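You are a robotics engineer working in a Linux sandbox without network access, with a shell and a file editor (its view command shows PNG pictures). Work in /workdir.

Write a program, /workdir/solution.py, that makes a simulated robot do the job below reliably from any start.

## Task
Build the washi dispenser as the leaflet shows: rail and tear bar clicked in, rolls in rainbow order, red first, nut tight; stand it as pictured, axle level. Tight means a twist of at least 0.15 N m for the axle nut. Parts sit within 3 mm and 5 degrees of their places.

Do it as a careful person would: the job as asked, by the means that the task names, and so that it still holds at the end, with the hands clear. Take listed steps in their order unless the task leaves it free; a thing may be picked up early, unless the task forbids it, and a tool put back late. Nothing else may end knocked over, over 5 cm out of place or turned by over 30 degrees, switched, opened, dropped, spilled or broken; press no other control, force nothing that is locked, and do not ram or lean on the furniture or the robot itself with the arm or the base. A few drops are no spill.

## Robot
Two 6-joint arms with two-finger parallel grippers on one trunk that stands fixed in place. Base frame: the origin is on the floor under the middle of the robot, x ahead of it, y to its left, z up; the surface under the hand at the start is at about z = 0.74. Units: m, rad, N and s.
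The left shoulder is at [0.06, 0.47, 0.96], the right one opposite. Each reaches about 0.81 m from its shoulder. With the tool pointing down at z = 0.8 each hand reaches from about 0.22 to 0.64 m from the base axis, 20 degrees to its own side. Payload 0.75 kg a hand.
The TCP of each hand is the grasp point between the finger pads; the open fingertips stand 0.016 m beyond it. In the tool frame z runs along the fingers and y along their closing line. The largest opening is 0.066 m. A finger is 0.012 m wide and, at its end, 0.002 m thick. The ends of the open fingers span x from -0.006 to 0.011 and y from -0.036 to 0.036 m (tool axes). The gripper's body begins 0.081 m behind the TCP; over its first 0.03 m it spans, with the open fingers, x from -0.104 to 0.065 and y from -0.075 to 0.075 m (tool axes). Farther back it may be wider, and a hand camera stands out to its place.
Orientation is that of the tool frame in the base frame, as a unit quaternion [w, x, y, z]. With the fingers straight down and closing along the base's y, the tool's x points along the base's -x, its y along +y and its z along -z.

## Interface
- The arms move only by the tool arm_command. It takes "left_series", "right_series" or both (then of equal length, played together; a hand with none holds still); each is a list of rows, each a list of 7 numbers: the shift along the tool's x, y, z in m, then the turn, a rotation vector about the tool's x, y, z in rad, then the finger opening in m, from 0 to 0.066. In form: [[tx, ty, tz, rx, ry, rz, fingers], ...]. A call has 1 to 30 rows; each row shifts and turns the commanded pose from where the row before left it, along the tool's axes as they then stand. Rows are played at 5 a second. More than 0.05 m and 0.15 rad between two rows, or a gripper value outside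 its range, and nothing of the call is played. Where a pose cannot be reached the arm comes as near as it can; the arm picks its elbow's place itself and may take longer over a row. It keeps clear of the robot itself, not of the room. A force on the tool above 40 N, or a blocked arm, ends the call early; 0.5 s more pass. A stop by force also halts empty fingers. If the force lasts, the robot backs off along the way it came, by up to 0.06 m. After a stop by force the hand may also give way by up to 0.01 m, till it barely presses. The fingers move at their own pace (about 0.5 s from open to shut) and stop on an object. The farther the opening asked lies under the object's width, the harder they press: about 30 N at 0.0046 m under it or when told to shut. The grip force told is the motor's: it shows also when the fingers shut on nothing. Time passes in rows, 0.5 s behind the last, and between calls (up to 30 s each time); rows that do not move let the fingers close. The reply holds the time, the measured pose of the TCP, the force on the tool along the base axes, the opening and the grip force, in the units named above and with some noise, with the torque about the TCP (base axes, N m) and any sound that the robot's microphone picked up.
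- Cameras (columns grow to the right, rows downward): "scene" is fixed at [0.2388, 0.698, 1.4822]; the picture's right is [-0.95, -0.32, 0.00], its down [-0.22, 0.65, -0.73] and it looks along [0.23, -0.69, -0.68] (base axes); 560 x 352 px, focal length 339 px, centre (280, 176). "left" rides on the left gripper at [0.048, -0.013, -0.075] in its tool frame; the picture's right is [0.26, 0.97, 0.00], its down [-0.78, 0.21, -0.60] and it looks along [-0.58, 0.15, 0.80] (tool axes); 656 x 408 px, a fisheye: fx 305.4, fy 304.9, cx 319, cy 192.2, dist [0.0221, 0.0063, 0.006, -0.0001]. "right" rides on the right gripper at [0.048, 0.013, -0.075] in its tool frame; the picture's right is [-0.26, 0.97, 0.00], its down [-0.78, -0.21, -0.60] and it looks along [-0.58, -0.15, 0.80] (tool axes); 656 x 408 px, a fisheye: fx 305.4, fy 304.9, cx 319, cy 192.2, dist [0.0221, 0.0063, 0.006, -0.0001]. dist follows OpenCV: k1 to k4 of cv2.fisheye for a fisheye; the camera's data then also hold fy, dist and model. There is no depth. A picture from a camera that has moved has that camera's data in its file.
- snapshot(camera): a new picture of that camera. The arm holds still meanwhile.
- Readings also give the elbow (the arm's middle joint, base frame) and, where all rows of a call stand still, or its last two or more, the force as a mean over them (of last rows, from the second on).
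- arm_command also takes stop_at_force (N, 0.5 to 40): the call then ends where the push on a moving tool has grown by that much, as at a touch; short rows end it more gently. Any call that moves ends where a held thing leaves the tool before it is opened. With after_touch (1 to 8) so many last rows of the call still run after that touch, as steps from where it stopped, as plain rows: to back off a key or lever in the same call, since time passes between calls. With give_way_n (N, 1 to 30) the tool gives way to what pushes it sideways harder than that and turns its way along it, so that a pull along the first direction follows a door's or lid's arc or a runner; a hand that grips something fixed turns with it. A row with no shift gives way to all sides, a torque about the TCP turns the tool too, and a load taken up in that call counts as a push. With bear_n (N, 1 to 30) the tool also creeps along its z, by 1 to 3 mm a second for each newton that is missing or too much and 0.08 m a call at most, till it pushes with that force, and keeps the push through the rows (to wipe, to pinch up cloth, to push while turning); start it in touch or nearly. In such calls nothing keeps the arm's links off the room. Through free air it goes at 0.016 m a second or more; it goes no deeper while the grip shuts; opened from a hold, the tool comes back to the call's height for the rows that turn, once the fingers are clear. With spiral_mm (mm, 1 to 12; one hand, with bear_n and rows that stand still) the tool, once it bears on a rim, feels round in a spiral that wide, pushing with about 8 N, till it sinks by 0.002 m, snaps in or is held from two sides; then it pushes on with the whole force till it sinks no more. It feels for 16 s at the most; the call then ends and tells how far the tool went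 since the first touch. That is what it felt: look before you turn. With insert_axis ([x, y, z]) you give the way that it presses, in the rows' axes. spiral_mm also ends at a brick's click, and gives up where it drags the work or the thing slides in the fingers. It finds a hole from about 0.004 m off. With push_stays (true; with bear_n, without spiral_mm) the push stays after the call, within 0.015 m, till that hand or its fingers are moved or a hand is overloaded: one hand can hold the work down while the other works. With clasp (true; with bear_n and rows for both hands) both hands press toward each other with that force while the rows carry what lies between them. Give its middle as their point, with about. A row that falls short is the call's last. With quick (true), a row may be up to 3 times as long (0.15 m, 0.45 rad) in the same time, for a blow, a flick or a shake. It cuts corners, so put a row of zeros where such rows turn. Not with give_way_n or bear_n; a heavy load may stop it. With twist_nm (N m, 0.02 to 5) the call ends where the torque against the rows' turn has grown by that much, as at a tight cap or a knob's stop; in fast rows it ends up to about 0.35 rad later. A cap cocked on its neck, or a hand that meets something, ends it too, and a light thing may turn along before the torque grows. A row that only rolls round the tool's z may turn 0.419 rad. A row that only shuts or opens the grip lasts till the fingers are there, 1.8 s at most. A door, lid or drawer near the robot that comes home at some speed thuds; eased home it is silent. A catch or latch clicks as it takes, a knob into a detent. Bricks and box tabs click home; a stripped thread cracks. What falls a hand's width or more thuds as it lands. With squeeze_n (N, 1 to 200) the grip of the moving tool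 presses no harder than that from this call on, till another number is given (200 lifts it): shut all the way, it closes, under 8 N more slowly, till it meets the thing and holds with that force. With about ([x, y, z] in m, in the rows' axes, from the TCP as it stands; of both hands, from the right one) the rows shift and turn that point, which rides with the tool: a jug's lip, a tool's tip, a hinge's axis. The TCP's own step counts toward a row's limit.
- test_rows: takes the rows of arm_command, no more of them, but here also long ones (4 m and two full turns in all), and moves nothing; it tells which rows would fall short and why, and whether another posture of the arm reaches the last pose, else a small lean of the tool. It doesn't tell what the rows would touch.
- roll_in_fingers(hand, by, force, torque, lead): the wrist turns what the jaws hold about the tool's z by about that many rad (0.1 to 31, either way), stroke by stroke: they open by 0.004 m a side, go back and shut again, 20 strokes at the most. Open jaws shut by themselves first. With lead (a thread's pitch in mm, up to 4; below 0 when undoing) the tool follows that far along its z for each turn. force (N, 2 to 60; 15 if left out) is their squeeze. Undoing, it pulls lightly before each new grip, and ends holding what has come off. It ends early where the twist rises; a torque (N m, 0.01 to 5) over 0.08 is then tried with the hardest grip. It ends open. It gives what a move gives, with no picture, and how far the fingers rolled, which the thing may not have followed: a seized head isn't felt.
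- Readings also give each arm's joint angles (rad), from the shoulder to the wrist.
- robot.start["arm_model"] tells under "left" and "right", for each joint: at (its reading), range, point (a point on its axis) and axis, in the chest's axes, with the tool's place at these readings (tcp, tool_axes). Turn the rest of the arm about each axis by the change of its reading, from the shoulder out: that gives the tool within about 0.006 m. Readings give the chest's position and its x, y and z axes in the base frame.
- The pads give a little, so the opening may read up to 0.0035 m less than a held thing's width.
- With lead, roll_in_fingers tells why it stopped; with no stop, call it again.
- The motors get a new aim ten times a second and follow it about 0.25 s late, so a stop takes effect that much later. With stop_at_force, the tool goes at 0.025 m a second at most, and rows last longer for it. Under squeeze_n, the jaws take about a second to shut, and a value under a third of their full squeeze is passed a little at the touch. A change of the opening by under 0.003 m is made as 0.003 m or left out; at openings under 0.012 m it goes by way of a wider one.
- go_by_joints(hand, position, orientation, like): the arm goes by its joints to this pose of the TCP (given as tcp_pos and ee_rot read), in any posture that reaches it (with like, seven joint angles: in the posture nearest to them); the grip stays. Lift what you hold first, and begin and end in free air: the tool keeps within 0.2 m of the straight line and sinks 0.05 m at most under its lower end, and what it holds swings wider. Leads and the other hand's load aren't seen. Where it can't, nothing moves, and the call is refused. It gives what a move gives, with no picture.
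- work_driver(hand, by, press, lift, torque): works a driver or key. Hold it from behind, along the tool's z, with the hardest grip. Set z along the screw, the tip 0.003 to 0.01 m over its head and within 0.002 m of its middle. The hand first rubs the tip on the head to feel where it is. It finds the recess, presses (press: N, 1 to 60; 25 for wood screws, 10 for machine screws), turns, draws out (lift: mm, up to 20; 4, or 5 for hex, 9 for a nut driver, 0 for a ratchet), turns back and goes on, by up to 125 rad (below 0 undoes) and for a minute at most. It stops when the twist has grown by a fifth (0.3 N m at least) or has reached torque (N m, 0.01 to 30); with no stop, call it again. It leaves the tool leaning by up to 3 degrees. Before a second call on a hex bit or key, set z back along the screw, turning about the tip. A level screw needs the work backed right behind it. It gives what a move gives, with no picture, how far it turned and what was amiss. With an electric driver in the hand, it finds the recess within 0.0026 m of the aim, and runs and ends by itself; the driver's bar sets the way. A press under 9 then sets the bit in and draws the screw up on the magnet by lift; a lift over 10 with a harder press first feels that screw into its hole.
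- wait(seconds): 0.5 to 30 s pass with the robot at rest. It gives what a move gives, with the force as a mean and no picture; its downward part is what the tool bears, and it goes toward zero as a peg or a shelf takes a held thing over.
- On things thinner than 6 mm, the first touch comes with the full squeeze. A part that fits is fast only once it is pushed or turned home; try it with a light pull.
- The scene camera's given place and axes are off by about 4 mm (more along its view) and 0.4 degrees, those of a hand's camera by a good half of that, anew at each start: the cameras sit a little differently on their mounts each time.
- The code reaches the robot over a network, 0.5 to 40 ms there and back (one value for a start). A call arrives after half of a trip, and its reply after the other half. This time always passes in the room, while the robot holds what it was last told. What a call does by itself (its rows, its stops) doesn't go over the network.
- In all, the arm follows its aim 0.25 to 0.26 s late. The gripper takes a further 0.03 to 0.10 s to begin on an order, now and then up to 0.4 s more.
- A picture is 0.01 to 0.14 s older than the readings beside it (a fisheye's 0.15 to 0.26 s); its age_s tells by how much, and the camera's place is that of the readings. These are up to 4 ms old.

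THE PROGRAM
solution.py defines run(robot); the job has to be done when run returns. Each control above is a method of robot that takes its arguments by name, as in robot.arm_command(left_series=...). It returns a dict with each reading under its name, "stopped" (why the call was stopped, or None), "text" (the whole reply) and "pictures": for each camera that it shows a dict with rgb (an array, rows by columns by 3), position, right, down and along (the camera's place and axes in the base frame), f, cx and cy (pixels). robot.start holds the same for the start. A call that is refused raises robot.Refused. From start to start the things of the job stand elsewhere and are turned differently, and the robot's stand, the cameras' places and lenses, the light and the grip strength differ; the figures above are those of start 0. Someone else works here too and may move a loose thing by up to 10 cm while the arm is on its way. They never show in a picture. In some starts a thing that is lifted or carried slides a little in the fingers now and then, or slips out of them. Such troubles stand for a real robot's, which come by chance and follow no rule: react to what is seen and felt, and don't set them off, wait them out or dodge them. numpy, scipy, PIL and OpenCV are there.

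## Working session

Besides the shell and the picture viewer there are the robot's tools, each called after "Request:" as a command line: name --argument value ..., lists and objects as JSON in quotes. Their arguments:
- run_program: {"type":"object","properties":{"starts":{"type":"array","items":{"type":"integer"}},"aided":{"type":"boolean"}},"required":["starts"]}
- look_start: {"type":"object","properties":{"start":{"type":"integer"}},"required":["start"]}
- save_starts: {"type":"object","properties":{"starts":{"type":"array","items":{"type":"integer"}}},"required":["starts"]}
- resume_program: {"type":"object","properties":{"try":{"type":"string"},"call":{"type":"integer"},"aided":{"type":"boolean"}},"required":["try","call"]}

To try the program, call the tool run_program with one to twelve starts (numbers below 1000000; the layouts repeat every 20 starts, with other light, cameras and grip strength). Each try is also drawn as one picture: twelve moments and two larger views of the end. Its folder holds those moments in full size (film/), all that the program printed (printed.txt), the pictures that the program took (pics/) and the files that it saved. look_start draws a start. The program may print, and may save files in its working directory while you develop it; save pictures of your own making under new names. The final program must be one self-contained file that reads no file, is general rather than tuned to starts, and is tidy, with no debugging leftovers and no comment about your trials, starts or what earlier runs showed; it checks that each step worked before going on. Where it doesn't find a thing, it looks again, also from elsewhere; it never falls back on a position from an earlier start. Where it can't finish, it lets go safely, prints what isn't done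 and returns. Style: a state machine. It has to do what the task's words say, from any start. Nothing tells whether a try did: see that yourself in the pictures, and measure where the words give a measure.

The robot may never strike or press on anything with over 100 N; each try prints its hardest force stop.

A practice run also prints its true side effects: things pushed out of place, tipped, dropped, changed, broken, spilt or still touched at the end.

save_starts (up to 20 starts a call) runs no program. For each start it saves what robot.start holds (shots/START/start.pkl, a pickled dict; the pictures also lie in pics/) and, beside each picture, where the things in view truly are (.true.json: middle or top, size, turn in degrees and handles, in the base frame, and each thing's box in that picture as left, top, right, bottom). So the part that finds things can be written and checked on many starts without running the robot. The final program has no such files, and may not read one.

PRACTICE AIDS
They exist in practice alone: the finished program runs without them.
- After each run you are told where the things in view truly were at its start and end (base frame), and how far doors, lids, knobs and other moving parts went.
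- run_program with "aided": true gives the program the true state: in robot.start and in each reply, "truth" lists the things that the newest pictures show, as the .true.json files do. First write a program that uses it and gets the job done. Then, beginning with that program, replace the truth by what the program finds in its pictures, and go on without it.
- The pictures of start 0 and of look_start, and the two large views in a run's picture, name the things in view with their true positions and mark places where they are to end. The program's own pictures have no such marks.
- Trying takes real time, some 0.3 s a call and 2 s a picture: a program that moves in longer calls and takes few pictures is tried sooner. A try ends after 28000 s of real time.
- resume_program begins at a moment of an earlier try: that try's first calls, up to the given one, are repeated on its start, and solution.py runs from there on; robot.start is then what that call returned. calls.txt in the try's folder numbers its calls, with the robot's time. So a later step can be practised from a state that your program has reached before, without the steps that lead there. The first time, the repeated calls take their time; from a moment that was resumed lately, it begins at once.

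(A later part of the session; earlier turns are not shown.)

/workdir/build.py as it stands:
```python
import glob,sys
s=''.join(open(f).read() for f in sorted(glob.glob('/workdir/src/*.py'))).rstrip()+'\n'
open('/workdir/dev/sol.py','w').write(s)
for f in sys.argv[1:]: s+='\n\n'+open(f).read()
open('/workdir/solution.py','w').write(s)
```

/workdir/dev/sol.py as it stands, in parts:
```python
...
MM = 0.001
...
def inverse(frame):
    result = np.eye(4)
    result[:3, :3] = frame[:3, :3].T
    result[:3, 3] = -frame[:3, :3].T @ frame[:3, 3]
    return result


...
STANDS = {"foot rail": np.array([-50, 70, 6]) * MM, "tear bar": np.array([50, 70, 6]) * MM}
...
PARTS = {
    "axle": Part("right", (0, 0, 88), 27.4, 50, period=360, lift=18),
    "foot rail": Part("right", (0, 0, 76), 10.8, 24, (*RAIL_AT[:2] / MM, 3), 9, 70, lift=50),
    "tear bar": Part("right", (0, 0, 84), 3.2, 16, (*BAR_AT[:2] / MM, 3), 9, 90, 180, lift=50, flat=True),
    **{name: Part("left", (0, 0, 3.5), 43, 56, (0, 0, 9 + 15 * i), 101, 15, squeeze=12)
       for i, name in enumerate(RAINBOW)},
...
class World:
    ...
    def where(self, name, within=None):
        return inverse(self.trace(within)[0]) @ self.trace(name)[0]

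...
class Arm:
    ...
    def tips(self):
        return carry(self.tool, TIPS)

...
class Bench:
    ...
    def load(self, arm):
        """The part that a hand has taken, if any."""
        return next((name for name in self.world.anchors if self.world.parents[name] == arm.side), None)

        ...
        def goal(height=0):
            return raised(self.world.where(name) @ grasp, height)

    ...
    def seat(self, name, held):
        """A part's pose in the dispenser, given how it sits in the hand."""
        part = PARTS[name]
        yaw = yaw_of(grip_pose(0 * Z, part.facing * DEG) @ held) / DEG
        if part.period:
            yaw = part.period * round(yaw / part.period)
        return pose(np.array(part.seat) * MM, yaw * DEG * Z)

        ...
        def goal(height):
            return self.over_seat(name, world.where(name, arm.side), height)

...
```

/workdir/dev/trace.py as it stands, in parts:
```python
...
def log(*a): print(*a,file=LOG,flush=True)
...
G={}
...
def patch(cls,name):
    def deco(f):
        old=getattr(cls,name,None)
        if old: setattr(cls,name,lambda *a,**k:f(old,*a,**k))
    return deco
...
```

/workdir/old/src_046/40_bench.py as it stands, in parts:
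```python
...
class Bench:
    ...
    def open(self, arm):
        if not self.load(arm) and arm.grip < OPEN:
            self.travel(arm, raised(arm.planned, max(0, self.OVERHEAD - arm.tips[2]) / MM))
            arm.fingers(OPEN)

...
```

Request:
run_program --starts '[112,113,114,115,116,117,118,119,120,121,122,123]'

```text
start 112: the program ran to its end; ended at 1068 s after 664 calls; force stops 0; side effects: none; picture: runs/051_start112/film.png
truly, at the start (base frame, m): dispenser axle middle [0.347, -0.034, 0.8], turned -53.0 degrees; red striped washi roll middle [0.495, 0.255, 0.753], turned 90.0 degrees; orange striped washi roll middle [0.395, 0.255, 0.753], turned 90.0 degrees; yellow striped washi roll middle [0.506, 0.162, 0.753], turned 159.0 degrees; green striped washi roll middle [0.387, 0.354, 0.753], turned -97.0 degrees; blue striped washi roll middle [0.519, 0.348, 0.753], turned 110.0 degrees; purple striped washi roll middle [0.348, 0.19, 0.753], turned -39.0 degrees; end plate middle [0.403, -0.285, 0.762], turned -95.0 degrees; tear bar middle [0.515, -0.38, 0.8], turned -95.0 degrees; foot rail middle [0.523, -0.282, 0.8], turned -95.0 degrees; axle nut middle [0.473, -0.394, 0.751], turned 28.0 degrees; tape tray middle [0.445, 0.255, 0.745], turned -90.0 degrees; dispenser parts tray middle [0.449, -0.326, 0.755], turned -95.0 degrees; dispenser leaflet middle [0.713, -0.02, 0.873], turned -90.0 degrees
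truly, at the end (base frame, m): dispenser axle middle [0.379, -0.021, 0.769], turned -90.0 degrees; red striped washi roll middle [0.423, -0.037, 0.771], turned 90.0 degrees; orange striped washi roll middle [0.408, -0.037, 0.771], turned 90.0 degrees; yellow striped washi roll middle [0.393, -0.037, 0.771], turned 90.0 degrees; green striped washi roll middle [0.378, -0.038, 0.771], turned -90.0 degrees; blue striped washi roll middle [0.363, -0.037, 0.771], turned 90.0 degrees; purple striped washi roll middle [0.347, -0.037, 0.771], turned -90.0 degrees; end plate middle [0.335, -0.021, 0.768], turned -90.0 degrees; tear bar middle [0.384, 0.015, 0.774], turned -90.0 degrees; foot rail middle [0.384, 0.0, 0.752], turned -90.0 degrees; axle nut middle [0.325, -0.038, 0.772], turned -90.0 degrees; tape tray middle [0.445, 0.255, 0.745], turned -90.0 degrees; dispenser parts tray middle [0.449, -0.325, 0.755], turned -95.0 degrees
The dispenser is built and stands with its axle level.

start 113: the program ran to its end; ended at 988 s after 639 calls; force stops 0; side effects: none; picture: runs/051_start113/film.png
truly, at the start (base frame, m): dispenser axle middle [0.342, -0.051, 0.8], turned -35.0 degrees; red striped washi roll middle [0.529, 0.199, 0.753], turned -175.0 degrees; orange striped washi roll middle [0.315, 0.161, 0.753], turned 168.0 degrees; yellow striped washi roll middle [0.531, 0.119, 0.753], turned -53.0 degrees; green striped washi roll middle [0.34, 0.265, 0.753], turned 59.0 degrees; blue striped washi roll middle [0.434, 0.316, 0.753], turned -22.0 degrees; purple striped washi roll middle [0.394, 0.152, 0.753], turned 155.0 degrees; end plate middle [0.389, -0.232, 0.762], turned -91.0 degrees; tear bar middle [0.507, -0.32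, 0.8], turned -91.0 degrees; foot rail middle [0.51, -0.221, 0.8], turned -91.0 degrees; axle nut middle [0.498, -0.283, 0.751], turned -132.0 degrees; tape tray middle [0.433, 0.223, 0.745], turned -96.0 degrees; dispenser parts tray middle [0.438, -0.269, 0.755], turned -91.0 degrees
truly, at the end (base frame, m): dispenser axle middle [0.365, -0.013, 0.769], turned -90.0 degrees; red striped washi roll middle [0.409, -0.028, 0.771], turned 91.0 degrees; orange striped washi roll middle [0.394, -0.029, 0.771], turned 91.0 degrees; yellow striped washi roll middle [0.379, -0.029, 0.771], turned -90.0 degrees; green striped washi roll middle [0.364, -0.029, 0.771], turned 90.0 degrees; blue striped washi roll middle [0.349, -0.029, 0.771], turned -89.0 degrees; purple striped washi roll middle [0.334, -0.029, 0.771], turned 90.0 degrees; end plate middle [0.32, -0.013, 0.768], turned -90.0 degrees; tear bar middle [0.37, 0.023, 0.774], turned -90.0 degrees; foot rail middle [0.37, 0.009, 0.752], turned -90.0 degrees; axle nut middle [0.311, -0.029, 0.772], turned 90.0 degrees; tape tray middle [0.433, 0.223, 0.745], turned -96.0 degrees; dispenser parts tray middle [0.438, -0.269, 0.755], turned -91.0 degrees
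The dispenser is built and stands with its axle level.

start 114: the program ran to its end; ended at 1102 s after 700 calls; force stops 0; side effects: none; picture: runs/051_start114/film.png
truly, at the start (base frame, m): dispenser axle middle [0.512, -0.033, 0.8], turned -49.0 degrees; red striped washi roll middle [0.449, 0.282, 0.753], turned 59.0 degrees; orange striped washi roll middle [0.523, 0.271, 0.753], turned 81.0 degrees; yellow striped washi roll middle [0.52, 0.19, 0.753], turned -160.0 degrees; green striped washi roll middle [0.39, 0.372, 0.753], turned 82.0 degrees; blue striped washi roll middle [0.521, 0.344, 0.753], turned 159.0 degrees; purple striped washi roll middle [0.378, 0.306, 0.753], turned 0.0 degrees; end plate middle [0.391, -0.23, 0.762], turned -97.0 degrees; tear bar middle [0.499, -0.332, 0.8], turned -97.0 degrees; foot rail middle [0.512, -0.232, 0.8], turned -97.0 degrees; axle nut middle [0.328, -0.155, 0.751], turned -155.0 degrees; dispenser parts tray middle [0.436, -0.272, 0.755], turned -97.0 degrees; tape tray middle [0.429, 0.288, 0.745], turned -98.0 degrees; dispenser leaflet middle [0.762, 0.019, 0.873], turned -81.0 degrees
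truly, at the end (base frame, m): dispenser axle middle [0.363, -0.015, 0.769], turned -89.0 degrees; red striped washi roll middle [0.407, -0.03, 0.771], turned 90.0 degrees; orange striped washi roll middle [0.392, -0.03, 0.771], turned 91.0 degrees; yellow striped washi roll middle [0.377, -0.03, 0.771], turned 91.0 degrees; green striped washi roll middle [0.362, -0.031, 0.771], turned 91.0 degrees; blue striped washi roll middle [0.347, -0.031, 0.771], turned 91.0 degrees; purple striped washi roll middle [0.332, -0.031, 0.771], turned -89.0 degrees; end plate middle [0.318, -0.015, 0.768], turned -89.0 degrees; tear bar middle [0.367, 0.021, 0.774], turned -89.0 degrees; foot rail middle [0.368, 0.007, 0.752], turned -89.0 degrees; axle nut middle [0.309, -0.032, 0.772], turned 90.0 degrees; dispenser parts tray middle [0.436, -0.272, 0.755], turned -97.0 degrees; tape tray middle [0.429, 0.288, 0.745], turned -98.0 degrees
The dispenser is built and stands with its axle level.

start 115: the program ran to its end; ended at 1062 s after 662 calls; force stops 0; side effects: none; picture: runs/051_start115/film.png
truly, at the start (base frame, m): dispenser axle middle [0.402, 0.009, 0.8], turned 21.0 degrees; red striped washi roll middle [0.522, 0.299, 0.753], turned -96.0 degrees; orange striped washi roll middle [0.409, 0.244, 0.753], turned -154.0 degrees; yellow striped washi roll middle [0.503, 0.171, 0.753], turned 113.0 degrees; green striped washi roll middle [0.31, 0.347, 0.753], turned -103.0 degrees; blue striped washi roll middle [0.441, 0.338, 0.753], turned -85.0 degrees; purple striped washi roll middle [0.325, 0.168, 0.753], turned -174.0 degrees; end plate middle [0.379, -0.242, 0.762], turned -83.0 degrees; tear bar middle [0.508, -0.313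, 0.8], turned -83.0 degrees; foot rail middle [0.497, -0.214, 0.8], turned -83.0 degrees; axle nut middle [0.467, -0.227, 0.751], turned -177.0 degrees; dispenser parts tray middle [0.433, -0.272, 0.755], turned -83.0 degrees; tape tray middle [0.424, 0.257, 0.745], turned -84.0 degrees
truly, at the end (base frame, m): dispenser axle middle [0.361, -0.016, 0.769], turned -89.0 degrees; red striped washi roll middle [0.405, -0.031, 0.771], turned -89.0 degrees; orange striped washi roll middle [0.39, -0.031, 0.771], turned 90.0 degrees; yellow striped washi roll middle [0.375, -0.031, 0.771], turned 91.0 degrees; green striped washi roll middle [0.36, -0.032, 0.771], turned 90.0 degrees; blue striped washi roll middle [0.345, -0.032, 0.771], turned -89.0 degrees; purple striped washi roll middle [0.33, -0.032, 0.771], turned 90.0 degrees; end plate middle [0.316, -0.016, 0.768], turned -89.0 degrees; tear bar middle [0.366, 0.02, 0.774], turned -89.0 degrees; foot rail middle [0.366, 0.006, 0.752], turned -89.0 degrees; axle nut middle [0.307, -0.032, 0.772], turned 91.0 degrees; tape tray middle [0.424, 0.257, 0.745], turned -84.0 degrees; dispenser parts tray middle [0.432, -0.272, 0.755], turned -83.0 degrees
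The dispenser is built and stands with its axle level.

start 116: the program ran to its end; ended at 1148 s after 754 calls; force stops 0; side effects: none; picture: runs/051_start116/film.png
truly, at the start (base frame, m): dispenser axle middle [0.292, 0.053, 0.8], turned 136.0 degrees; red striped washi roll middle [0.394, 0.304, 0.753], turned 95.0 degrees; orange striped washi roll middle [0.28, 0.311, 0.753], turned 101.0 degrees; yellow striped washi roll middle [0.418, 0.238, 0.753], turned 122.0 degrees; green striped washi roll middle [0.287, 0.372, 0.753], turned 95.0 degrees; blue striped washi roll middle [0.382, 0.391, 0.753], turned 85.0 degrees; purple striped washi roll middle [0.32, 0.242, 0.753], turned 86.0 degrees; end plate middle [0.302, -0.228, 0.762], turned -91.0 degrees; tear bar middle [0.421, -0.314, 0.8], turned -91.0 degrees; foot rail middle [0.422, -0.216, 0.8], turned -91.0 degrees; axle nut middle [0.435, -0.355, 0.751], turned -151.0 degrees; dispenser parts tray middle [0.351, -0.265, 0.755], turned -91.0 degrees; tape tray middle [0.344, 0.299, 0.745], turned -85.0 degrees; dispenser leaflet middle [0.63, 0.031, 0.873], turned -92.0 degrees
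truly, at the end (base frame, m): dispenser axle middle [0.349, -0.01, 0.769], turned -88.0 degrees; red striped washi roll middle [0.393, -0.025, 0.771], turned 92.0 degrees; orange striped washi roll middle [0.378, -0.025, 0.771], turned 92.0 degrees; yellow striped washi roll middle [0.363, -0.025, 0.771], turned 92.0 degrees; green striped washi roll middle [0.348, -0.026, 0.771], turned 92.0 degrees; blue striped washi roll middle [0.333, -0.026, 0.771], turned 92.0 degrees; purple striped washi roll middle [0.318, -0.027, 0.771], turned 92.0 degrees; end plate middle [0.304, -0.012, 0.768], turned -88.0 degrees; tear bar middle [0.352, 0.026, 0.774], turned -88.0 degrees; foot rail middle [0.352, 0.012, 0.752], turned -88.0 degrees; axle nut middle [0.294, -0.028, 0.772], turned 92.0 degrees; dispenser parts tray middle [0.351, -0.265, 0.755], turned -91.0 degrees; tape tray middle [0.344, 0.299, 0.745], turned -85.0 degrees
The dispenser is built and stands with its axle level.

start 117: the program ran to its end; ended at 1034 s after 674 calls; force stops 0; side effects: none; picture: runs/051_start117/film.png
truly, at the start (base frame, m): dispenser axle middle [0.525, 0.021, 0.8], turned -92.0 degrees; red striped washi roll middle [0.444, 0.345, 0.753], turned 52.0 degrees; orange striped washi roll middle [0.303, 0.265, 0.753], turned 20.0 degrees; yellow striped washi roll middle [0.392, 0.252, 0.753], turned 169.0 degrees; green striped washi roll middle [0.302, 0.19, 0.753], turned -43.0 degrees; blue striped washi roll middle [0.528, 0.284, 0.753], turned -104.0 degrees; purple striped washi roll middle [0.392, 0.178, 0.753], turned 147.0 degrees; end plate middle [0.399, -0.225, 0.762], turned -92.0 degrees; tear bar middle [0.516, -0.314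, 0.8], turned -92.0 degrees; foot rail middle [0.52, -0.215, 0.8], turned -92.0 degrees; axle nut middle [0.545, -0.167, 0.751], turned -149.0 degrees; dispenser parts tray middle [0.448, -0.263, 0.755], turned -92.0 degrees; tape tray middle [0.413, 0.251, 0.745], turned -93.0 degrees
truly, at the end (base frame, m): dispenser axle middle [0.378, -0.014, 0.769], turned -88.0 degrees; red striped washi roll middle [0.422, -0.028, 0.771], turned 92.0 degrees; orange striped washi roll middle [0.407, -0.029, 0.771], turned -88.0 degrees; yellow striped washi roll middle [0.392, -0.029, 0.771], turned 92.0 degrees; green striped washi roll middle [0.377, -0.03, 0.771], turned -88.0 degrees; blue striped washi roll middle [0.362, -0.03, 0.771], turned -88.0 degrees; purple striped washi roll middle [0.347, -0.031, 0.771], turned 92.0 degrees; end plate middle [0.333, -0.015, 0.768], turned -88.0 degrees; tear bar middle [0.381, 0.022, 0.774], turned -88.0 degrees; foot rail middle [0.382, 0.008, 0.752], turned -88.0 degrees; axle nut middle [0.323, -0.031, 0.772], turned 92.0 degrees; tape tray middle [0.413, 0.251, 0.745], turned -93.0 degrees; dispenser parts tray middle [0.448, -0.263, 0.755], turned -92.0 degrees
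The dispenser is built and stands with its axle level.

start 118: the program ran to its end; ended at 1095 s after 681 calls; force stops 0; side effects: none; picture: runs/051_start118/film.png
truly, at the start (base frame, m): dispenser axle middle [0.533, -0.029, 0.8], turned -131.0 degrees; red striped washi roll middle [0.56, 0.285, 0.753], turned 88.0 degrees; orange striped washi roll middle [0.428, 0.281, 0.753], turned 92.0 degrees; yellow striped washi roll middle [0.489, 0.289, 0.753], turned 98.0 degrees; green striped washi roll middle [0.496, 0.378, 0.753], turned 147.0 degrees; blue striped washi roll middle [0.579, 0.345, 0.753], turned 94.0 degrees; purple striped washi roll middle [0.466, 0.208, 0.753], turned 5.0 degrees; end plate middle [0.428, -0.261, 0.762], turned -82.0 degrees; tear bar middle [0.558, -0.329, 0.8], turned -82.0 degrees; foot rail middle [0.545, -0.231, 0.8], turned -82.0 degrees; axle nut middle [0.523, -0.392, 0.751], turned -131.0 degrees; dispenser parts tray middle [0.482, -0.29, 0.755], turned -82.0 degrees; tape tray middle [0.478, 0.283, 0.745], turned -88.0 degrees
truly, at the end (base frame, m): dispenser axle middle [0.408, -0.011, 0.769], turned -89.0 degrees; red striped washi roll middle [0.452, -0.026, 0.771], turned 92.0 degrees; orange striped washi roll middle [0.437, -0.026, 0.771], turned 91.0 degrees; yellow striped washi roll middle [0.422, -0.026, 0.771], turned 91.0 degrees; green striped washi roll middle [0.407, -0.026, 0.771], turned 91.0 degrees; blue striped washi roll middle [0.392, -0.027, 0.771], turned 91.0 degrees; purple striped washi roll middle [0.377, -0.027, 0.771], turned -89.0 degrees; end plate middle [0.363, -0.011, 0.768], turned -89.0 degrees; tear bar middle [0.412, 0.026, 0.774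], turned -89.0 degrees; foot rail middle [0.412, 0.011, 0.752], turned -89.0 degrees; axle nut middle [0.354, -0.028, 0.772], turned -89.0 degrees; tape tray middle [0.478, 0.283, 0.745], turned -88.0 degrees; dispenser parts tray middle [0.482, -0.29, 0.755], turned -82.0 degrees
The dispenser is built and stands with its axle level.

start 119: the program ran to its end; ended at 1023 s after 628 calls; force stops 0; side effects: none; picture: runs/051_start119/film.png
truly, at the start (base frame, m): dispenser axle middle [0.375, 0.04, 0.8], turned -115.0 degrees; red striped washi roll middle [0.456, 0.289, 0.753], turned -162.0 degrees; orange striped washi roll middle [0.482, 0.216, 0.753], turned -135.0 degrees; yellow striped washi roll middle [0.569, 0.195, 0.753], turned 39.0 degrees; green striped washi roll middle [0.417, 0.391, 0.753], turned 63.0 degrees; blue striped washi roll middle [0.532, 0.376, 0.753], turned 102.0 degrees; purple striped washi roll middle [0.557, 0.29, 0.753], turned 68.0 degrees; end plate middle [0.397, -0.199, 0.762], turned -92.0 degrees; tear bar middle [0.514, -0.288, 0.8], turned -92.0 degrees; foot rail middle [0.518, -0.189, 0.8], turned -92.0 degrees; axle nut middle [0.501, -0.338, 0.751], turned -170.0 degrees; dispenser parts tray middle [0.446, -0.237, 0.755], turned -92.0 degrees; dispenser leaflet middle [0.713, 0.03, 0.873], turned -90.0 degrees; tape tray middle [0.458, 0.289, 0.745], turned -90.0 degrees
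truly, at the end (base frame, m): dispenser axle middle [0.376, -0.019, 0.769], turned -90.0 degrees; red striped washi roll middle [0.42, -0.035, 0.771], turned 90.0 degrees; orange striped washi roll middle [0.405, -0.035, 0.771], turned 95.0 degrees; yellow striped washi roll middle [0.39, -0.035, 0.771], turned 66.0 degrees; green striped washi roll middle [0.375, -0.035, 0.771], turned 89.0 degrees; blue striped washi roll middle [0.359, -0.035, 0.771], turned 89.0 degrees; purple striped washi roll middle [0.344, -0.035, 0.771], turned 89.0 degrees; end plate middle [0.331, -0.019, 0.768], turned -90.0 degrees; tear bar middle [0.381, 0.017, 0.774], turned -90.0 degrees; foot rail middle [0.381, 0.003, 0.752], turned -91.0 degrees; axle nut middle [0.321, -0.035, 0.772], turned 90.0 degrees; dispenser parts tray middle [0.446, -0.237, 0.755], turned -92.0 degrees; tape tray middle [0.457, 0.29, 0.745], turned -90.0 degrees
The dispenser is built and stands with its axle level.

start 120: the program ran to its end; ended at 1076 s after 687 calls; force stops 0; side effects: none; picture: runs/051_start120/film.png
truly, at the start (base frame, m): dispenser axle middle [0.535, -0.073, 0.8], turned -170.0 degrees; red striped washi roll middle [0.493, 0.269, 0.753], turned 5.0 degrees; orange striped washi roll middle [0.427, 0.307, 0.753], turned -69.0 degrees; yellow striped washi roll middle [0.558, 0.22, 0.753], turned 90.0 degrees; green striped washi roll middle [0.618, 0.31, 0.753], turned 14.0 degrees; blue striped washi roll middle [0.481, 0.396, 0.753], turned -123.0 degrees; purple striped washi roll middle [0.427, 0.206, 0.753], turned 68.0 degrees; end plate middle [0.45, -0.227, 0.762], turned -90.0 degrees; tear bar middle [0.57, -0.311, 0.8],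 turned -90.0 degrees; foot rail middle [0.57, -0.213, 0.8], turned -90.0 degrees; axle nut middle [0.476, -0.334, 0.751], turned -134.0 degrees; tape tray middle [0.507, 0.298, 0.745], turned -90.0 degrees
truly, at the end (base frame, m): dispenser axle middle [0.428, -0.011, 0.769], turned -89.0 degrees; red striped washi roll middle [0.472, -0.025, 0.771], turned -89.0 degrees; orange striped washi roll middle [0.457, -0.026, 0.771], turned -89.0 degrees; yellow striped washi roll middle [0.442, -0.026, 0.771], turned 92.0 degrees; green striped washi roll middle [0.426, -0.027, 0.771], turned -89.0 degrees; blue striped washi roll middle [0.411, -0.027, 0.771], turned -89.0 degrees; purple striped washi roll middle [0.396, -0.027, 0.771], turned 91.0 degrees; end plate middle [0.383, -0.011, 0.768], turned -89.0 degrees; tear bar middle [0.431, 0.026, 0.774], turned -89.0 degrees; foot rail middle [0.432, 0.011, 0.752], turned -88.0 degrees; axle nut middle [0.373, -0.028, 0.772], turned 91.0 degrees; dispenser parts tray middle [0.499, -0.262, 0.755], turned -90.0 degrees; tape tray middle [0.507, 0.298, 0.745], turned -90.0 degrees
The dispenser is built and stands with its axle level.

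start 121: the program ran to its end; ended at 1052 s after 646 calls; force stops 0; side effects: none; picture: runs/051_start121/film.png
truly, at the start (base frame, m): dispenser axle middle [0.398, -0.081, 0.8], turned 158.0 degrees; red striped washi roll middle [0.455, 0.24, 0.753], turned -1.0 degrees; orange striped washi roll middle [0.524, 0.243, 0.753], turned 100.0 degrees; yellow striped washi roll middle [0.503, 0.128, 0.753], turned 162.0 degrees; green striped washi roll middle [0.317, 0.327, 0.753], turned 37.0 degrees; blue striped washi roll middle [0.416, 0.32, 0.753], turned 56.0 degrees; purple striped washi roll middle [0.348, 0.14, 0.753], turned 91.0 degrees; end plate middle [0.387, -0.279, 0.762], turned -94.0 degrees; tear bar middle [0.501, -0.371, 0.8], turned -94.0 degrees; foot rail middle [0.508, -0.273, 0.8], turned -94.0 degrees; axle nut middle [0.465, -0.281, 0.751], turned -101.0 degrees; tape tray middle [0.422, 0.227, 0.745], turned -92.0 degrees; dispenser parts tray middle [0.435, -0.318, 0.755], turned -94.0 degrees; dispenser leaflet middle [0.72, -0.076, 0.873], turned -91.0 degrees
truly, at the end (base frame, m): dispenser axle middle [0.362, -0.012, 0.769], turned -89.0 degrees; red striped washi roll middle [0.406, -0.026, 0.771], turned -88.0 degrees; orange striped washi roll middle [0.39, -0.027, 0.771], turned 91.0 degrees; yellow striped washi roll middle [0.375, -0.027, 0.771], turned 91.0 degrees; green striped washi roll middle [0.36, -0.028, 0.771], turned 92.0 degrees; blue striped washi roll middle [0.345, -0.028, 0.771], turned 91.0 degrees; purple striped washi roll middle [0.33, -0.028, 0.771], turned 92.0 degrees; end plate middle [0.317, -0.013, 0.768], turned -89.0 degrees; tear bar middle [0.365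, 0.024, 0.774], turned -89.0 degrees; foot rail middle [0.366, 0.01, 0.752], turned -88.0 degrees; axle nut middle [0.307, -0.029, 0.772], turned 91.0 degrees; tape tray middle [0.422, 0.227, 0.745], turned -92.0 degrees; dispenser parts tray middle [0.433, -0.32, 0.755], turned -93.0 degrees
The dispenser is built and stands with its axle level.

start 122: the program ran to its end; ended at 1140 s after 728 calls; force stops 0; side effects: none; picture: runs/051_start122/film.png
truly, at the start (base frame, m): dispenser axle middle [0.542, 0.027, 0.8], turned -24.0 degrees; red striped washi roll middle [0.521, 0.215, 0.753], turned 130.0 degrees; orange striped washi roll middle [0.42, 0.29, 0.753], turned -115.0 degrees; yellow striped washi roll middle [0.404, 0.216, 0.753], turned 37.0 degrees; green striped washi roll middle [0.535, 0.374, 0.753], turned 40.0 degrees; blue striped washi roll middle [0.335, 0.346, 0.753], turned 100.0 degrees; purple striped washi roll middle [0.328, 0.209, 0.753], turned -16.0 degrees; end plate middle [0.381, -0.191, 0.762], turned -86.0 degrees; tear bar middle [0.507, -0.267, 0.8], turned -86.0 degrees; foot rail middle [0.5, -0.168, 0.8], turned -86.0 degrees; axle nut middle [0.335, -0.387, 0.745], turned -134.0 degrees; dispenser parts tray middle [0.434, -0.223, 0.755], turned -86.0 degrees; tape tray middle [0.438, 0.292, 0.745], turned -102.0 degrees
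truly, at the end (base frame, m): dispenser axle middle [0.363, -0.017, 0.768], turned -90.0 degrees; red striped washi roll middle [0.407, -0.033, 0.77], turned 90.0 degrees; orange striped washi roll middle [0.392, -0.033, 0.771], turned -90.0 degrees; yellow striped washi roll middle [0.377, -0.033, 0.771], turned -88.0 degrees; green striped washi roll middle [0.362, -0.033, 0.771], turned 90.0 degrees; blue striped washi roll middle [0.347, -0.033, 0.771], turned 90.0 degrees; purple striped washi roll middle [0.332, -0.033, 0.771], turned -88.0 degrees; end plate middle [0.318, -0.017, 0.768], turned -90.0 degrees; tear bar middle [0.368, 0.019, 0.774], turned -90.0 degrees; foot rail middle [0.367, 0.005, 0.752], turned -90.0 degrees; axle nut middle [0.308, -0.033, 0.772], turned 90.0 degrees; dispenser parts tray middle [0.433, -0.223, 0.755], turned -86.0 degrees; tape tray middle [0.437, 0.292, 0.745], turned -102.0 degrees
The dispenser is built and stands with its axle level.

start 123: the program ran to its end; ended at 1027 s after 650 calls; force stops 0; side effects: none; picture: runs/051_start123/film.png
truly, at the start (base frame, m): dispenser axle middle [0.451, 0.061, 0.8], turned -21.0 degrees; red striped washi roll middle [0.451, 0.259, 0.753], turned 87.0 degrees; orange striped washi roll middle [0.351, 0.263, 0.753], turned 87.0 degrees; yellow striped washi roll middle [0.422, 0.176, 0.753], turned -154.0 degrees; green striped washi roll middle [0.383, 0.338, 0.753], turned 122.0 degrees; blue striped washi roll middle [0.455, 0.337, 0.753], turned 87.0 degrees; purple striped washi roll middle [0.286, 0.207, 0.753], turned -24.0 degrees; end plate middle [0.349, -0.17, 0.762], turned -97.0 degrees; tear bar middle [0.458, -0.268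, 0.8], turned -97.0 degrees; foot rail middle [0.47, -0.17, 0.8], turned -97.0 degrees; axle nut middle [0.491, -0.288, 0.751], turned 72.0 degrees; dispenser parts tray middle [0.394, -0.211, 0.755], turned -97.0 degrees; tape tray middle [0.401, 0.261, 0.745], turned -93.0 degrees
truly, at the end (base frame, m): dispenser axle middle [0.348, 0.005, 0.768], turned -88.0 degrees; red striped washi roll middle [0.392, -0.01, 0.77], turned 92.0 degrees; orange striped washi roll middle [0.377, -0.01, 0.771], turned 92.0 degrees; yellow striped washi roll middle [0.362, -0.011, 0.771], turned -97.0 degrees; green striped washi roll middle [0.347, -0.011, 0.771], turned 92.0 degrees; blue striped washi roll middle [0.332, -0.011, 0.771], turned 91.0 degrees; purple striped washi roll middle [0.316, -0.012, 0.771], turned -88.0 degrees; end plate middle [0.303, 0.004, 0.768], turned -88.0 degrees; tear bar middle [0.351, 0.041, 0.774], turned -88.0 degrees; foot rail middle [0.352, 0.027, 0.752], turned -89.0 degrees; axle nut middle [0.293, -0.013, 0.772], turned 87.0 degrees; dispenser parts tray middle [0.394, -0.211, 0.755], turned -97.0 degrees; tape tray middle [0.401, 0.261, 0.745], turned -93.0 degrees
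The dispenser is built and stands with its axle level.
```

```bash
cd /workdir; cp solution.py old/solution_051.py; cp -r src old/src_051; cat dev/tq2.py | head -30; for r in runs/051_start*; do echo "$r: $(awk '{print $4,$5,$6,$7}' $r/calls.txt | sort | uniq -c | tr -s ' ' | tr '\n' ';') $(cat $r/printed.txt | tr '\n' ' ')"; done; ls runs/051_start116/film; cat runs/051_start116/pics/001_left.json | head -c 600
```

```text
import glob,re,sys,numpy as np
R=[]
for run in sys.argv[1:]:
  for d in sorted(glob.glob('/workdir/runs/%s*'%run),key=lambda d:int(d.split('start')[1])):
    L=open(d+'/log.txt').read().split('\n');on=False;ys=[];g=[];first=None;tot=0
    for i,l in enumerate(L):
        if l.startswith('STATE'): on='TIGHTEN' in l or 'RUN_D' in l or ('CHECK' in l and 'nut' in l)
        if on and (l.startswith('  turn') or ' r nut' in l):
            y=float(l.split('yaw ')[1].split()[0])
            if ys: tot+=(ys[-1]-y+60)%360-60
            ys.append(y)
            if first is None and l.startswith('  turn') and 'True' in l: first=tot-(p0-p)
        if on and (' r end plate' in l or ' r axle' in l):
            p=float(l.split('yaw ')[1].split()[0])
            if not ys: p0=p
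        if on and l.startswith('  shut') and ' r ' in l: g.append(float(l.split()[-1]))
    if g: R.append((round(np.mean(g),1),d.split('/')[-1],first,tot-(p0-p),len(g)))
for r in sorted(R): print(*r)
runs/051_start112:  490 arm_command ; 4 go_by_joints ; 170 snapshot ; The dispenser is built and stands with its axle level. 
runs/051_start113:  464 arm_command ; 2 go_by_joints ; 173 snapshot ; The dispenser is built and stands with its axle level. 
runs/051_start114:  521 arm_command ; 2 go_by_joints ; 177 snapshot ; The dispenser is built and stands with its axle level. 
runs/051_start115:  489 arm_command ; 2 go_by_joints ; 171 snapshot ; The dispenser is built and stands with its axle level. 
runs/051_start116:  555 arm_command ; 2 go_by_joints ; 197 snapshot ; The dispenser is built and stands with its axle level. 
runs/051_start117:  495 arm_command ; 2 go_by_joints ; 177 snapshot ; The dispenser is built and stands with its axle level. 
runs/051_start118:  506 arm_command ; 2 go_by_joints ; 173 snapshot ; The dispenser is built and stands with its axle level. 
runs/051_start119:  457 arm_command ; 2 go_by_joints ; 169 snapshot ; The dispenser is built and stands with its axle level. 
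runs/051_start120:  509 arm_command ; 2 go_by_joints ; 176 snapshot ; The dispenser is built and stands with its axle level. 
runs/051_start121:  476 arm_command ; 2 go_by_joints ; 168 snapshot ; The dispenser is built and stands with its axle level. 
runs/051_start122:  536 arm_command ; 2 go_by_joints ; 190 snapshot ; The dispenser is built and stands with its axle level. 
runs/051_start123:  476 arm_command ; 2 go_by_joints ; 172 snapshot ; The dispenser is built and stands with its axle level. 
00_0s.png
01_39s.png
02_87s.png
03_131s.png
04_187s.png
05_262s.png
06_403s.png
07_555s.png
08_686s.png
09_803s.png
10_999s.png
11_1148s.png
{"position": [0.3216, 0.2514, 1.1532], "right": [-0.2544, 0.9669, 0.0157], "down": [0.7869, 0.1976, 0.5848], "along": [0.5624, 0.1611, -0.8111], "f": 305.4, "cx": 319.0, "cy": 192.2, "fy": 304.9, "dist": [0.0221, 0.0063, 0.006, -0.0001], "model": "fisheye", "age_s": 0.209}
```

```bash
cd /workdir; python3 - <<'E'
import glob,cv2,numpy as np,json,re
ims=[]
for d in sorted(glob.glob('runs/051_start*')):
    fs=sorted(glob.glob(d+'/pics/*_right.png'),key=lambda f:int(f.split('/')[-1].split('_')[0]))
    im=cv2.imread(fs[-1])[30:240,205:435]
    im=cv2.resize(im,None,fx=1.45,fy=1.45,interpolation=cv2.INTER_CUBIC)
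    cv2.putText(im,d[-3:],(4,18),0,.6,(0,0,255),2);ims.append(im)
cv2.imwrite('view/ends051.png',np.vstack([np.hstack(ims[i:i+4]) for i in range(0,12,4)]))
E
```

```text
(no output)
```

View /workdir/view/ends051.png

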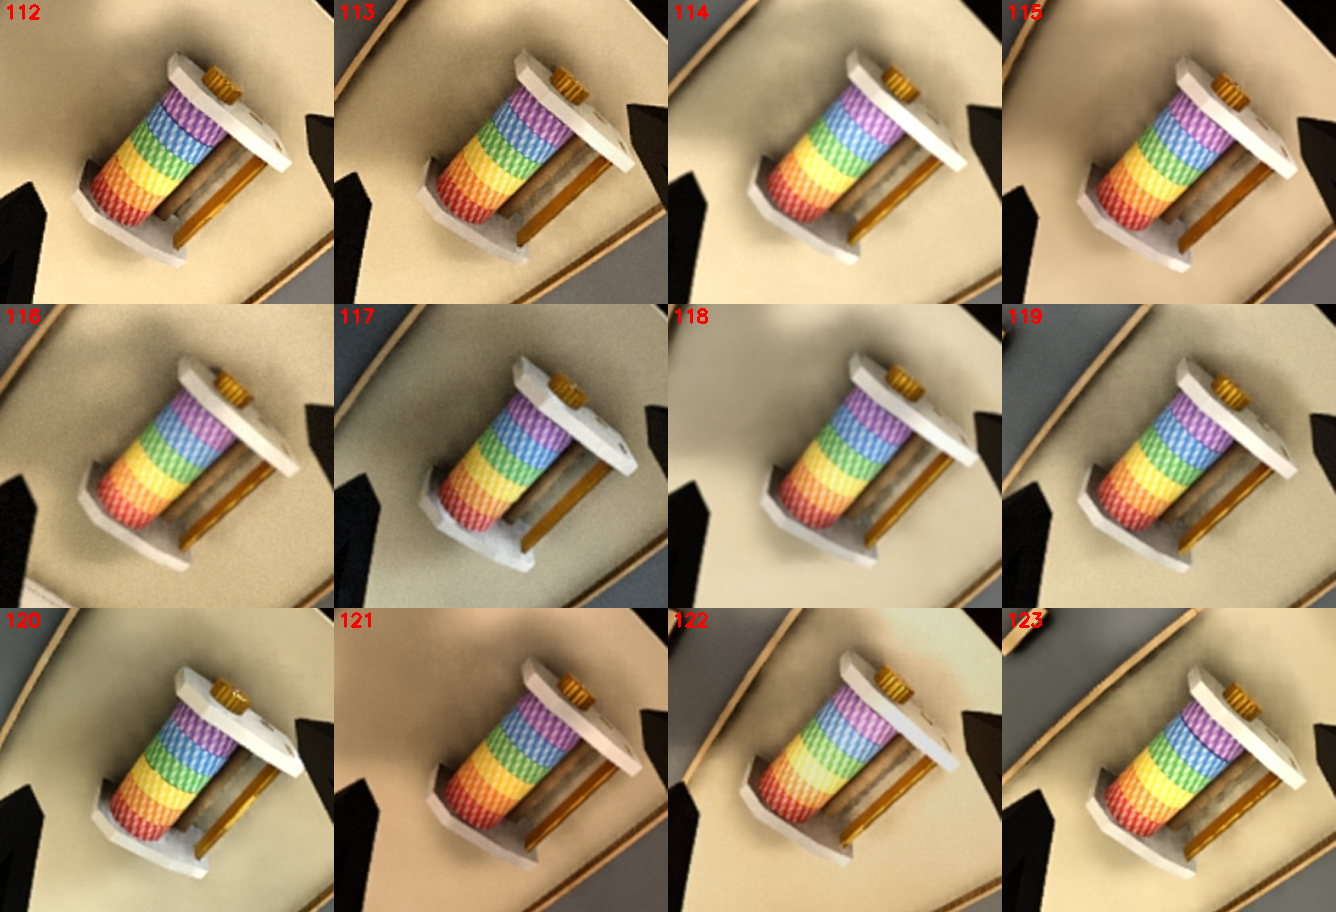

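```bash
cd /workdir; cat > dev/seq.py <<'E'
import sys,glob,json,numpy as np
# usage: seq.py RUN START... : groups of pictures by where the cameras were (number:count side x,y,z cm)
for s in sys.argv[2:]:
    fs=sorted(glob.glob(f'/workdir/runs/{sys.argv[1]}_start{s}/pics/*t.json'),key=lambda f:int(f.split('/')[-1].split('_')[0]))
    last={};out=[]
    for f in fs[16:]:
        n,side=f.split('/')[-1][:-5].split('_');p=np.array(json.load(open(f))['position'])
        if side not in last or np.linalg.norm((p-last[side])[:2])>.04: out.append([n,0,side[0],p]);last[side]=p
        out[-1][1]+=1
    print(s,' '.join('%s%s[%d,%d]x%d'%(n,sd,p[0]*100,p[1]*100,c) for n,c,sd,p in out))
E
python3 dev/seq.py 051 119 112 114 116 122
```

```text
119 035l[31,30]x1 039r[34,-11]x1 041r[31,-27]x1 044r[35,-10]x1 046r[25,-12]x1 048r[33,-2]x3 063r[37,-8]x2 074l[12,23]x1 078r[47,-20]x3 090r[27,0]x12 141r[46,-27]x3 154r[27,-1]x10 195l[39,30]x3 208r[12,-26]x1 209l[29,0]x7 231l[42,22]x4 246l[29,0]x7 269l[51,20]x4 282l[29,0]x7 304l[38,43]x4 319l[29,0]x7 343l[46,37]x4 356l[29,0]x7 379l[49,28]x4 394l[29,0]x7 417r[39,-9]x1 418l[12,23]x1 421r[38,-24]x3 432r[35,-6]x6 453r[39,-9]x2 456r[45,-35]x3 469r[34,-7]x25 644r[38,-8]x2 655r[44,-9]x3 668r[40,-2]x2 683r[28,-11]x2
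112 035l[31,28]x1 037l[36,5]x1 040l[26,6]x1 044r[35,-10]x1 046r[24,-11]x1 050l[31,28]x1 054r[33,-10]x1 056r[30,-33]x1 059r[47,-28]x3 071r[26,-2]x1 072l[12,23]x11 139r[46,-36]x3 152r[27,-2]x10 194l[43,27]x3 207r[11,-25]x1 208l[30,-1]x7 233l[36,31]x4 245l[30,-1]x7 268l[45,19]x4 287l[30,-2]x7 309l[35,41]x4 323l[30,-1]x7 349l[47,39]x4 362l[30,-2]x7 384l[31,24]x4 397l[30,-1]x7 420r[39,-10]x1 421l[12,24]x1 423r[37,-32]x3 434r[36,-6]x6 464r[40,-10]x2 467r[42,-38]x3 479r[34,-8]x24 647r[26,-11]x4 684r[38,-9]x3 696r[44,-8]x3 710r[40,-1]x2 720r[28,-10]x2
114 035l[29,30]x1 039r[32,-9]x1 041r[29,-30]x1 044r[45,-7]x3 068r[27,-4]x2 078l[11,23]x1 082r[46,-24]x3 097r[25,0]x14 173r[43,-30]x3 193r[36,-33]x1 195r[44,-30]x3 207r[25,0]x12 260l[38,29]x3 272r[10,-25]x1 273l[28,-1]x7 298l[45,28]x4 313l[28,-1]x7 336l[46,20]x4 351l[29,-1]x7 374l[33,36]x4 388l[29,-1]x7 410l[45,34]x4 423l[29,-1]x7 448l[31,31]x4 462l[29,-1]x7 484r[37,-9]x1 485l[11,23]x1 487r[36,-26]x3 499r[34,-5]x6 520r[38,-9]x2 523r[39,-20]x3 536r[33,-11]x10 578r[33,-7]x19 730r[43,-8]x3 745r[39,-1]x2 757r[26,-10]x2
116 035l[21,33]x1 039r[31,-11]x1 041r[22,-30]x1 044r[33,-10]x1 046r[22,-12]x1 050l[34,5]x1 052l[23,7]x1 055l[21,33]x1 059r[29,-39]x1 061r[23,3]x3 089r[20,-7]x1 091r[25,0]x3 115r[36,-4]x2 125l[11,24]x1 128r[37,-23]x3 140r[24,-1]x30 268r[37,-30]x3 281r[25,-1]x10 322l[34,31]x3 334r[10,-27]x1 335l[27,-1]x7 357l[23,32]x4 372l[28,-1]x7 395l[36,25]x4 408l[26,0]x7 430l[24,38]x4 444l[28,-1]x7 464l[32,38]x4 477l[27,0]x7 500l[27,26]x4 513l[27,-1]x9 548r[35,-10]x1 549l[10,25]x1 552r[28,-27]x3 563r[33,-7]x6 589r[36,-10]x2 592r[40,-39]x3 603r[31,-8]x27 787r[42,-7]x3 801r[38,-2]x2 811r[25,-11]x2
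122 035l[30,32]x1 039r[33,-10]x1 041r[30,-26]x1 044r[34,-10]x1 046r[24,-12]x1 050l[36,6]x1 052l[25,8]x1 056r[48,-3]x3 077r[25,-4]x2 087l[13,25]x1 091r[45,-17]x3 106r[25,0]x14 178r[44,-25]x3 190r[26,0]x24 291l[47,24]x3 304r[11,-26]x1 305l[30,1]x7 327l[36,31]x4 341l[30,1]x7 364l[35,24]x4 379l[30,1]x7 401l[51,43]x4 416l[30,1]x7 439l[28,36]x4 451l[31,0]x7 473l[32,26]x4 486l[30,1]x7 507r[38,-8]x1 508l[13,26]x1 510r[37,-23]x3 520r[35,-5]x6 544r[38,-9]x2 547r[30,-41]x3 559r[33,-6]x30 756r[43,-8]x3 772r[39,-1]x2 785r[27,-11]x2
```

```bash
cd /workdir; cat > dev/opt.py <<'E'
MOST=4
STOP=lambda j: j.todo[:1]==['red']
@patch(Arm,'sink')
def _(old,s,goal,*a,**k):
    r=old(s,goal,*a,**k);j=G['job'];n=j.load(s)
    if n in STANDS:
        log('     foot est in axle',(s.world.where(n,'axle')[:3,3]/MM-[*PARTS[n].seat[:2],9]),'goal',((inverse(s.world.where('axle'))@goal@s.world.where(n,s.side))[:3,3]/MM-[*PARTS[n].seat[:2],9]),'tips z %.1f'%(s.tips[2]/MM))
    return r
E
python3 build.py dev/trace.py dev/opt.py
```

```text
(no output)
```

Request:
run_program --starts '[114,116,122]' --aided true

```text
start 114: the program ran to its end; ended at 295 s after 227 calls; force stops 0; side effects: none; picture: runs/052_start114/film.png
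truly, at the start (base frame, m): dispenser axle middle [0.512, -0.033, 0.8], turned -49.0 degrees; red striped washi roll middle [0.449, 0.282, 0.753], turned 59.0 degrees; orange striped washi roll middle [0.523, 0.271, 0.753], turned 81.0 degrees; yellow striped washi roll middle [0.52, 0.19, 0.753], turned -160.0 degrees; green striped washi roll middle [0.39, 0.372, 0.753], turned 82.0 degrees; blue striped washi roll middle [0.521, 0.344, 0.753], turned 159.0 degrees; purple striped washi roll middle [0.378, 0.306, 0.753], turned 0.0 degrees; end plate middle [0.391, -0.23, 0.762], turned -97.0 degrees; tear bar middle [0.499, -0.332, 0.8], turned -97.0 degrees; foot rail middle [0.512, -0.232, 0.8], turned -97.0 degrees; axle nut middle [0.328, -0.155, 0.751], turned -155.0 degrees; dispenser parts tray middle [0.436, -0.272, 0.755], turned -97.0 degrees; tape tray middle [0.429, 0.288, 0.745], turned -98.0 degrees; dispenser leaflet middle [0.762, 0.019, 0.873], turned -81.0 degrees
truly, at the end (base frame, m): dispenser axle middle [0.334, -0.016, 0.8], turned -55.0 degrees; red striped washi roll middle [0.449, 0.282, 0.753], turned 59.0 degrees; orange striped washi roll middle [0.523, 0.271, 0.753], turned 81.0 degrees; yellow striped washi roll middle [0.52, 0.19, 0.753], turned -160.0 degrees; green striped washi roll middle [0.39, 0.372, 0.753], turned 82.0 degrees; blue striped washi roll middle [0.521, 0.344, 0.753], turned 159.0 degrees; purple striped washi roll middle [0.378, 0.306, 0.753], turned 0.0 degrees; end plate middle [0.391, -0.231, 0.762], turned -97.0 degrees; tear bar middle [0.318, 0.017, 0.796], turned -56.0 degrees; foot rail middle [0.308, -0.007, 0.796], turned -120.0 degrees; axle nut middle [0.328, -0.155, 0.751], turned -155.0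 degrees; tape tray middle [0.429, 0.288, 0.745], turned -98.0 degrees; dispenser parts tray middle [0.436, -0.273, 0.755], turned -97.0 degrees
halt

start 116: the program ran to its end; ended at 254 s after 179 calls; force stops 0; side effects: none; picture: runs/052_start116/film.png
truly, at the start (base frame, m): dispenser axle middle [0.292, 0.053, 0.8], turned 136.0 degrees; red striped washi roll middle [0.394, 0.304, 0.753], turned 95.0 degrees; orange striped washi roll middle [0.28, 0.311, 0.753], turned 101.0 degrees; yellow striped washi roll middle [0.418, 0.238, 0.753], turned 122.0 degrees; green striped washi roll middle [0.287, 0.372, 0.753], turned 95.0 degrees; blue striped washi roll middle [0.382, 0.391, 0.753], turned 85.0 degrees; purple striped washi roll middle [0.32, 0.242, 0.753], turned 86.0 degrees; end plate middle [0.302, -0.228, 0.762], turned -91.0 degrees; tear bar middle [0.421, -0.314, 0.8], turned -91.0 degrees; foot rail middle [0.422, -0.216, 0.8], turned -91.0 degrees; axle nut middle [0.435, -0.355, 0.751], turned -151.0 degrees; dispenser parts tray middle [0.351, -0.265, 0.755], turned -91.0 degrees; tape tray middle [0.344, 0.299, 0.745], turned -85.0 degrees; dispenser leaflet middle [0.63, 0.031, 0.873], turned -92.0 degrees
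truly, at the end (base frame, m): dispenser axle middle [0.313, -0.022, 0.8], turned -56.0 degrees; red striped washi roll middle [0.394, 0.304, 0.753], turned 95.0 degrees; orange striped washi roll middle [0.28, 0.311, 0.753], turned 101.0 degrees; yellow striped washi roll middle [0.418, 0.238, 0.753], turned 122.0 degrees; green striped washi roll middle [0.287, 0.372, 0.753], turned 95.0 degrees; blue striped washi roll middle [0.382, 0.391, 0.753], turned 85.0 degrees; purple striped washi roll middle [0.32, 0.242, 0.753], turned 86.0 degrees; end plate middle [0.302, -0.228, 0.762], turned -91.0 degrees; tear bar middle [0.298, 0.011, 0.796], turned -55.0 degrees; foot rail middle [0.287, -0.013, 0.796], turned -116.0 degrees; axle nut middle [0.435, -0.354, 0.751], turned -151.0 degrees; tape tray middle [0.344, 0.299, 0.745], turned -85.0 degrees; dispenser parts tray middle [0.351, -0.264, 0.755], turned -91.0 degrees; dispenser leaflet middle [0.63, 0.031, 0.873], turned -92.0 degrees
halt

start 122: the program ran to its end; ended at 287 s after 208 calls; force stops 0; side effects: none; picture: runs/052_start122/film.png
truly, at the start (base frame, m): dispenser axle middle [0.542, 0.027, 0.8], turned -24.0 degrees; red striped washi roll middle [0.521, 0.215, 0.753], turned 130.0 degrees; orange striped washi roll middle [0.42, 0.29, 0.753], turned -115.0 degrees; yellow striped washi roll middle [0.404, 0.216, 0.753], turned 37.0 degrees; green striped washi roll middle [0.535, 0.374, 0.753], turned 40.0 degrees; blue striped washi roll middle [0.335, 0.346, 0.753], turned 100.0 degrees; purple striped washi roll middle [0.328, 0.209, 0.753], turned -16.0 degrees; end plate middle [0.381, -0.191, 0.762], turned -86.0 degrees; tear bar middle [0.507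, -0.267, 0.8], turned -86.0 degrees; foot rail middle [0.5, -0.168, 0.8], turned -86.0 degrees; axle nut middle [0.335, -0.387, 0.745], turned -134.0 degrees; dispenser parts tray middle [0.434, -0.223, 0.755], turned -86.0 degrees; tape tray middle [0.438, 0.292, 0.745], turned -102.0 degrees
truly, at the end (base frame, m): dispenser axle middle [0.332, -0.016, 0.8], turned -55.0 degrees; red striped washi roll middle [0.521, 0.215, 0.753], turned 130.0 degrees; orange striped washi roll middle [0.42, 0.29, 0.753], turned -115.0 degrees; yellow striped washi roll middle [0.404, 0.216, 0.753], turned 37.0 degrees; green striped washi roll middle [0.535, 0.374, 0.753], turned 40.0 degrees; blue striped washi roll middle [0.335, 0.346, 0.753], turned 100.0 degrees; purple striped washi roll middle [0.328, 0.209, 0.753], turned -16.0 degrees; end plate middle [0.38, -0.191, 0.762], turned -86.0 degrees; tear bar middle [0.316, 0.016, 0.796], turned -56.0 degrees; foot rail middle [0.306, -0.008, 0.796], turned -111.0 degrees; axle nut middle [0.335, -0.387, 0.745], turned -134.0 degrees; dispenser parts tray middle [0.433, -0.223, 0.755], turned -86.0 degrees; tape tray middle [0.438, 0.292, 0.745], turned -102.0 degrees; dispenser leaflet middle [0.729, 0.028, 0.873], turned -89.0 degrees
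halt
```

```bash
cd /workdir; for s in 114 116 122; do echo == $s; grep -E "STATE.*FIT|foot est|SETBACK|TRUTH|False|heard" runs/052_start$s/log.txt | sed -n '/STATE/,$p' | cut -c1-130; done
```

```text
== 114
STATE #66 FIT ['foot rail'] clock 99 real 116 cpu 7
     foot est in axle [0.3 8.2 0.2] goal [-0.  8. -0.] tips z 824.4
     foot est in axle [-1.2 -0.2  0.1] goal [ 0.  0. -0.] tips z 824.4
     foot est in axle [ 0.7 -0.  -0.9] goal [ 0.  0. -0.] tips z 824.0
     foot est in axle [-0.7 -0.6 -1.8] goal [ 0.  0. -0.] tips z 824.0
     foot est in axle [ 0.8 -1.7 -6.7] goal [ 0.  0. -0.] tips z 818.0
   #146 TEXT ['heard: snap']
STATE #166 FIT ['tear bar'] clock 228 real 257 cpu 11
     foot est in axle [1.2 7.6 0.2] goal [0. 8. 0.] tips z 834.7
     foot est in axle [ 1.3 -0.9 -1.1] goal [ 0.  0. -0.] tips z 834.4
     foot est in axle [-1.  -1.   0.1] goal [ 0.  0. -0.] tips z 834.6
     foot est in axle [ 1.2 -0.6 -0.3] goal [ 0.  0. -0.] tips z 834.6
     foot est in axle [-0.1 -1.4 -6. ] goal [ 0.  0. -0.] tips z 828.8
   #218 TEXT ['heard: snap']
== 116
STATE #85 FIT ['foot rail'] clock 145 real 159 cpu 8
     foot est in axle [ 1.8  9.1 -0.1] goal [-0.  8. -0.] tips z 825.6
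     foot est in axle [ 0.6 -2.  -6.8] goal [ 0.  0. -0.] tips z 819.8
   #112 TEXT ['heard: snap']
STATE #132 FIT ['tear bar'] clock 200 real 225 cpu 10
     foot est in axle [ 0.4 10.2 -0.2] goal [-0.  8. -0.] tips z 831.8
     foot est in axle [ 1.4 -0.8 -1.3] goal [ 0.  0. -0.] tips z 832.1
     foot est in axle [ 0.3 -0.5 -6.9] goal [ 0.  0. -0.] tips z 826.0
   #170 TEXT ['heard: snap']
== 122
STATE #84 FIT ['foot rail'] clock 130 real 141 cpu 8
     foot est in axle [-1.4  8.7 -0.2] goal [ 0.  8. -0.] tips z 824.0
     foot est in axle [ 0.2  0.5 -1.8] goal [ 0.  0. -0.] tips z 823.6
     foot est in axle [-0.2 -0.3 -6.1] goal [ 0.  0. -0.] tips z 818.0
   #142 TEXT ['heard: snap']
STATE #162 FIT ['tear bar'] clock 235 real 252 cpu 11
     foot est in axle [-0.9  9.3  0.3] goal [0. 8. 0.] tips z 831.7
     foot est in axle [-2.4 -0.4  0.1] goal [ 0.  0. -0.] tips z 831.8
     foot est in axle [ 0.  -2.1 -5.8] goal [ 0.  0. -0.] tips z 825.8
   #199 TEXT ['heard: snap']
```

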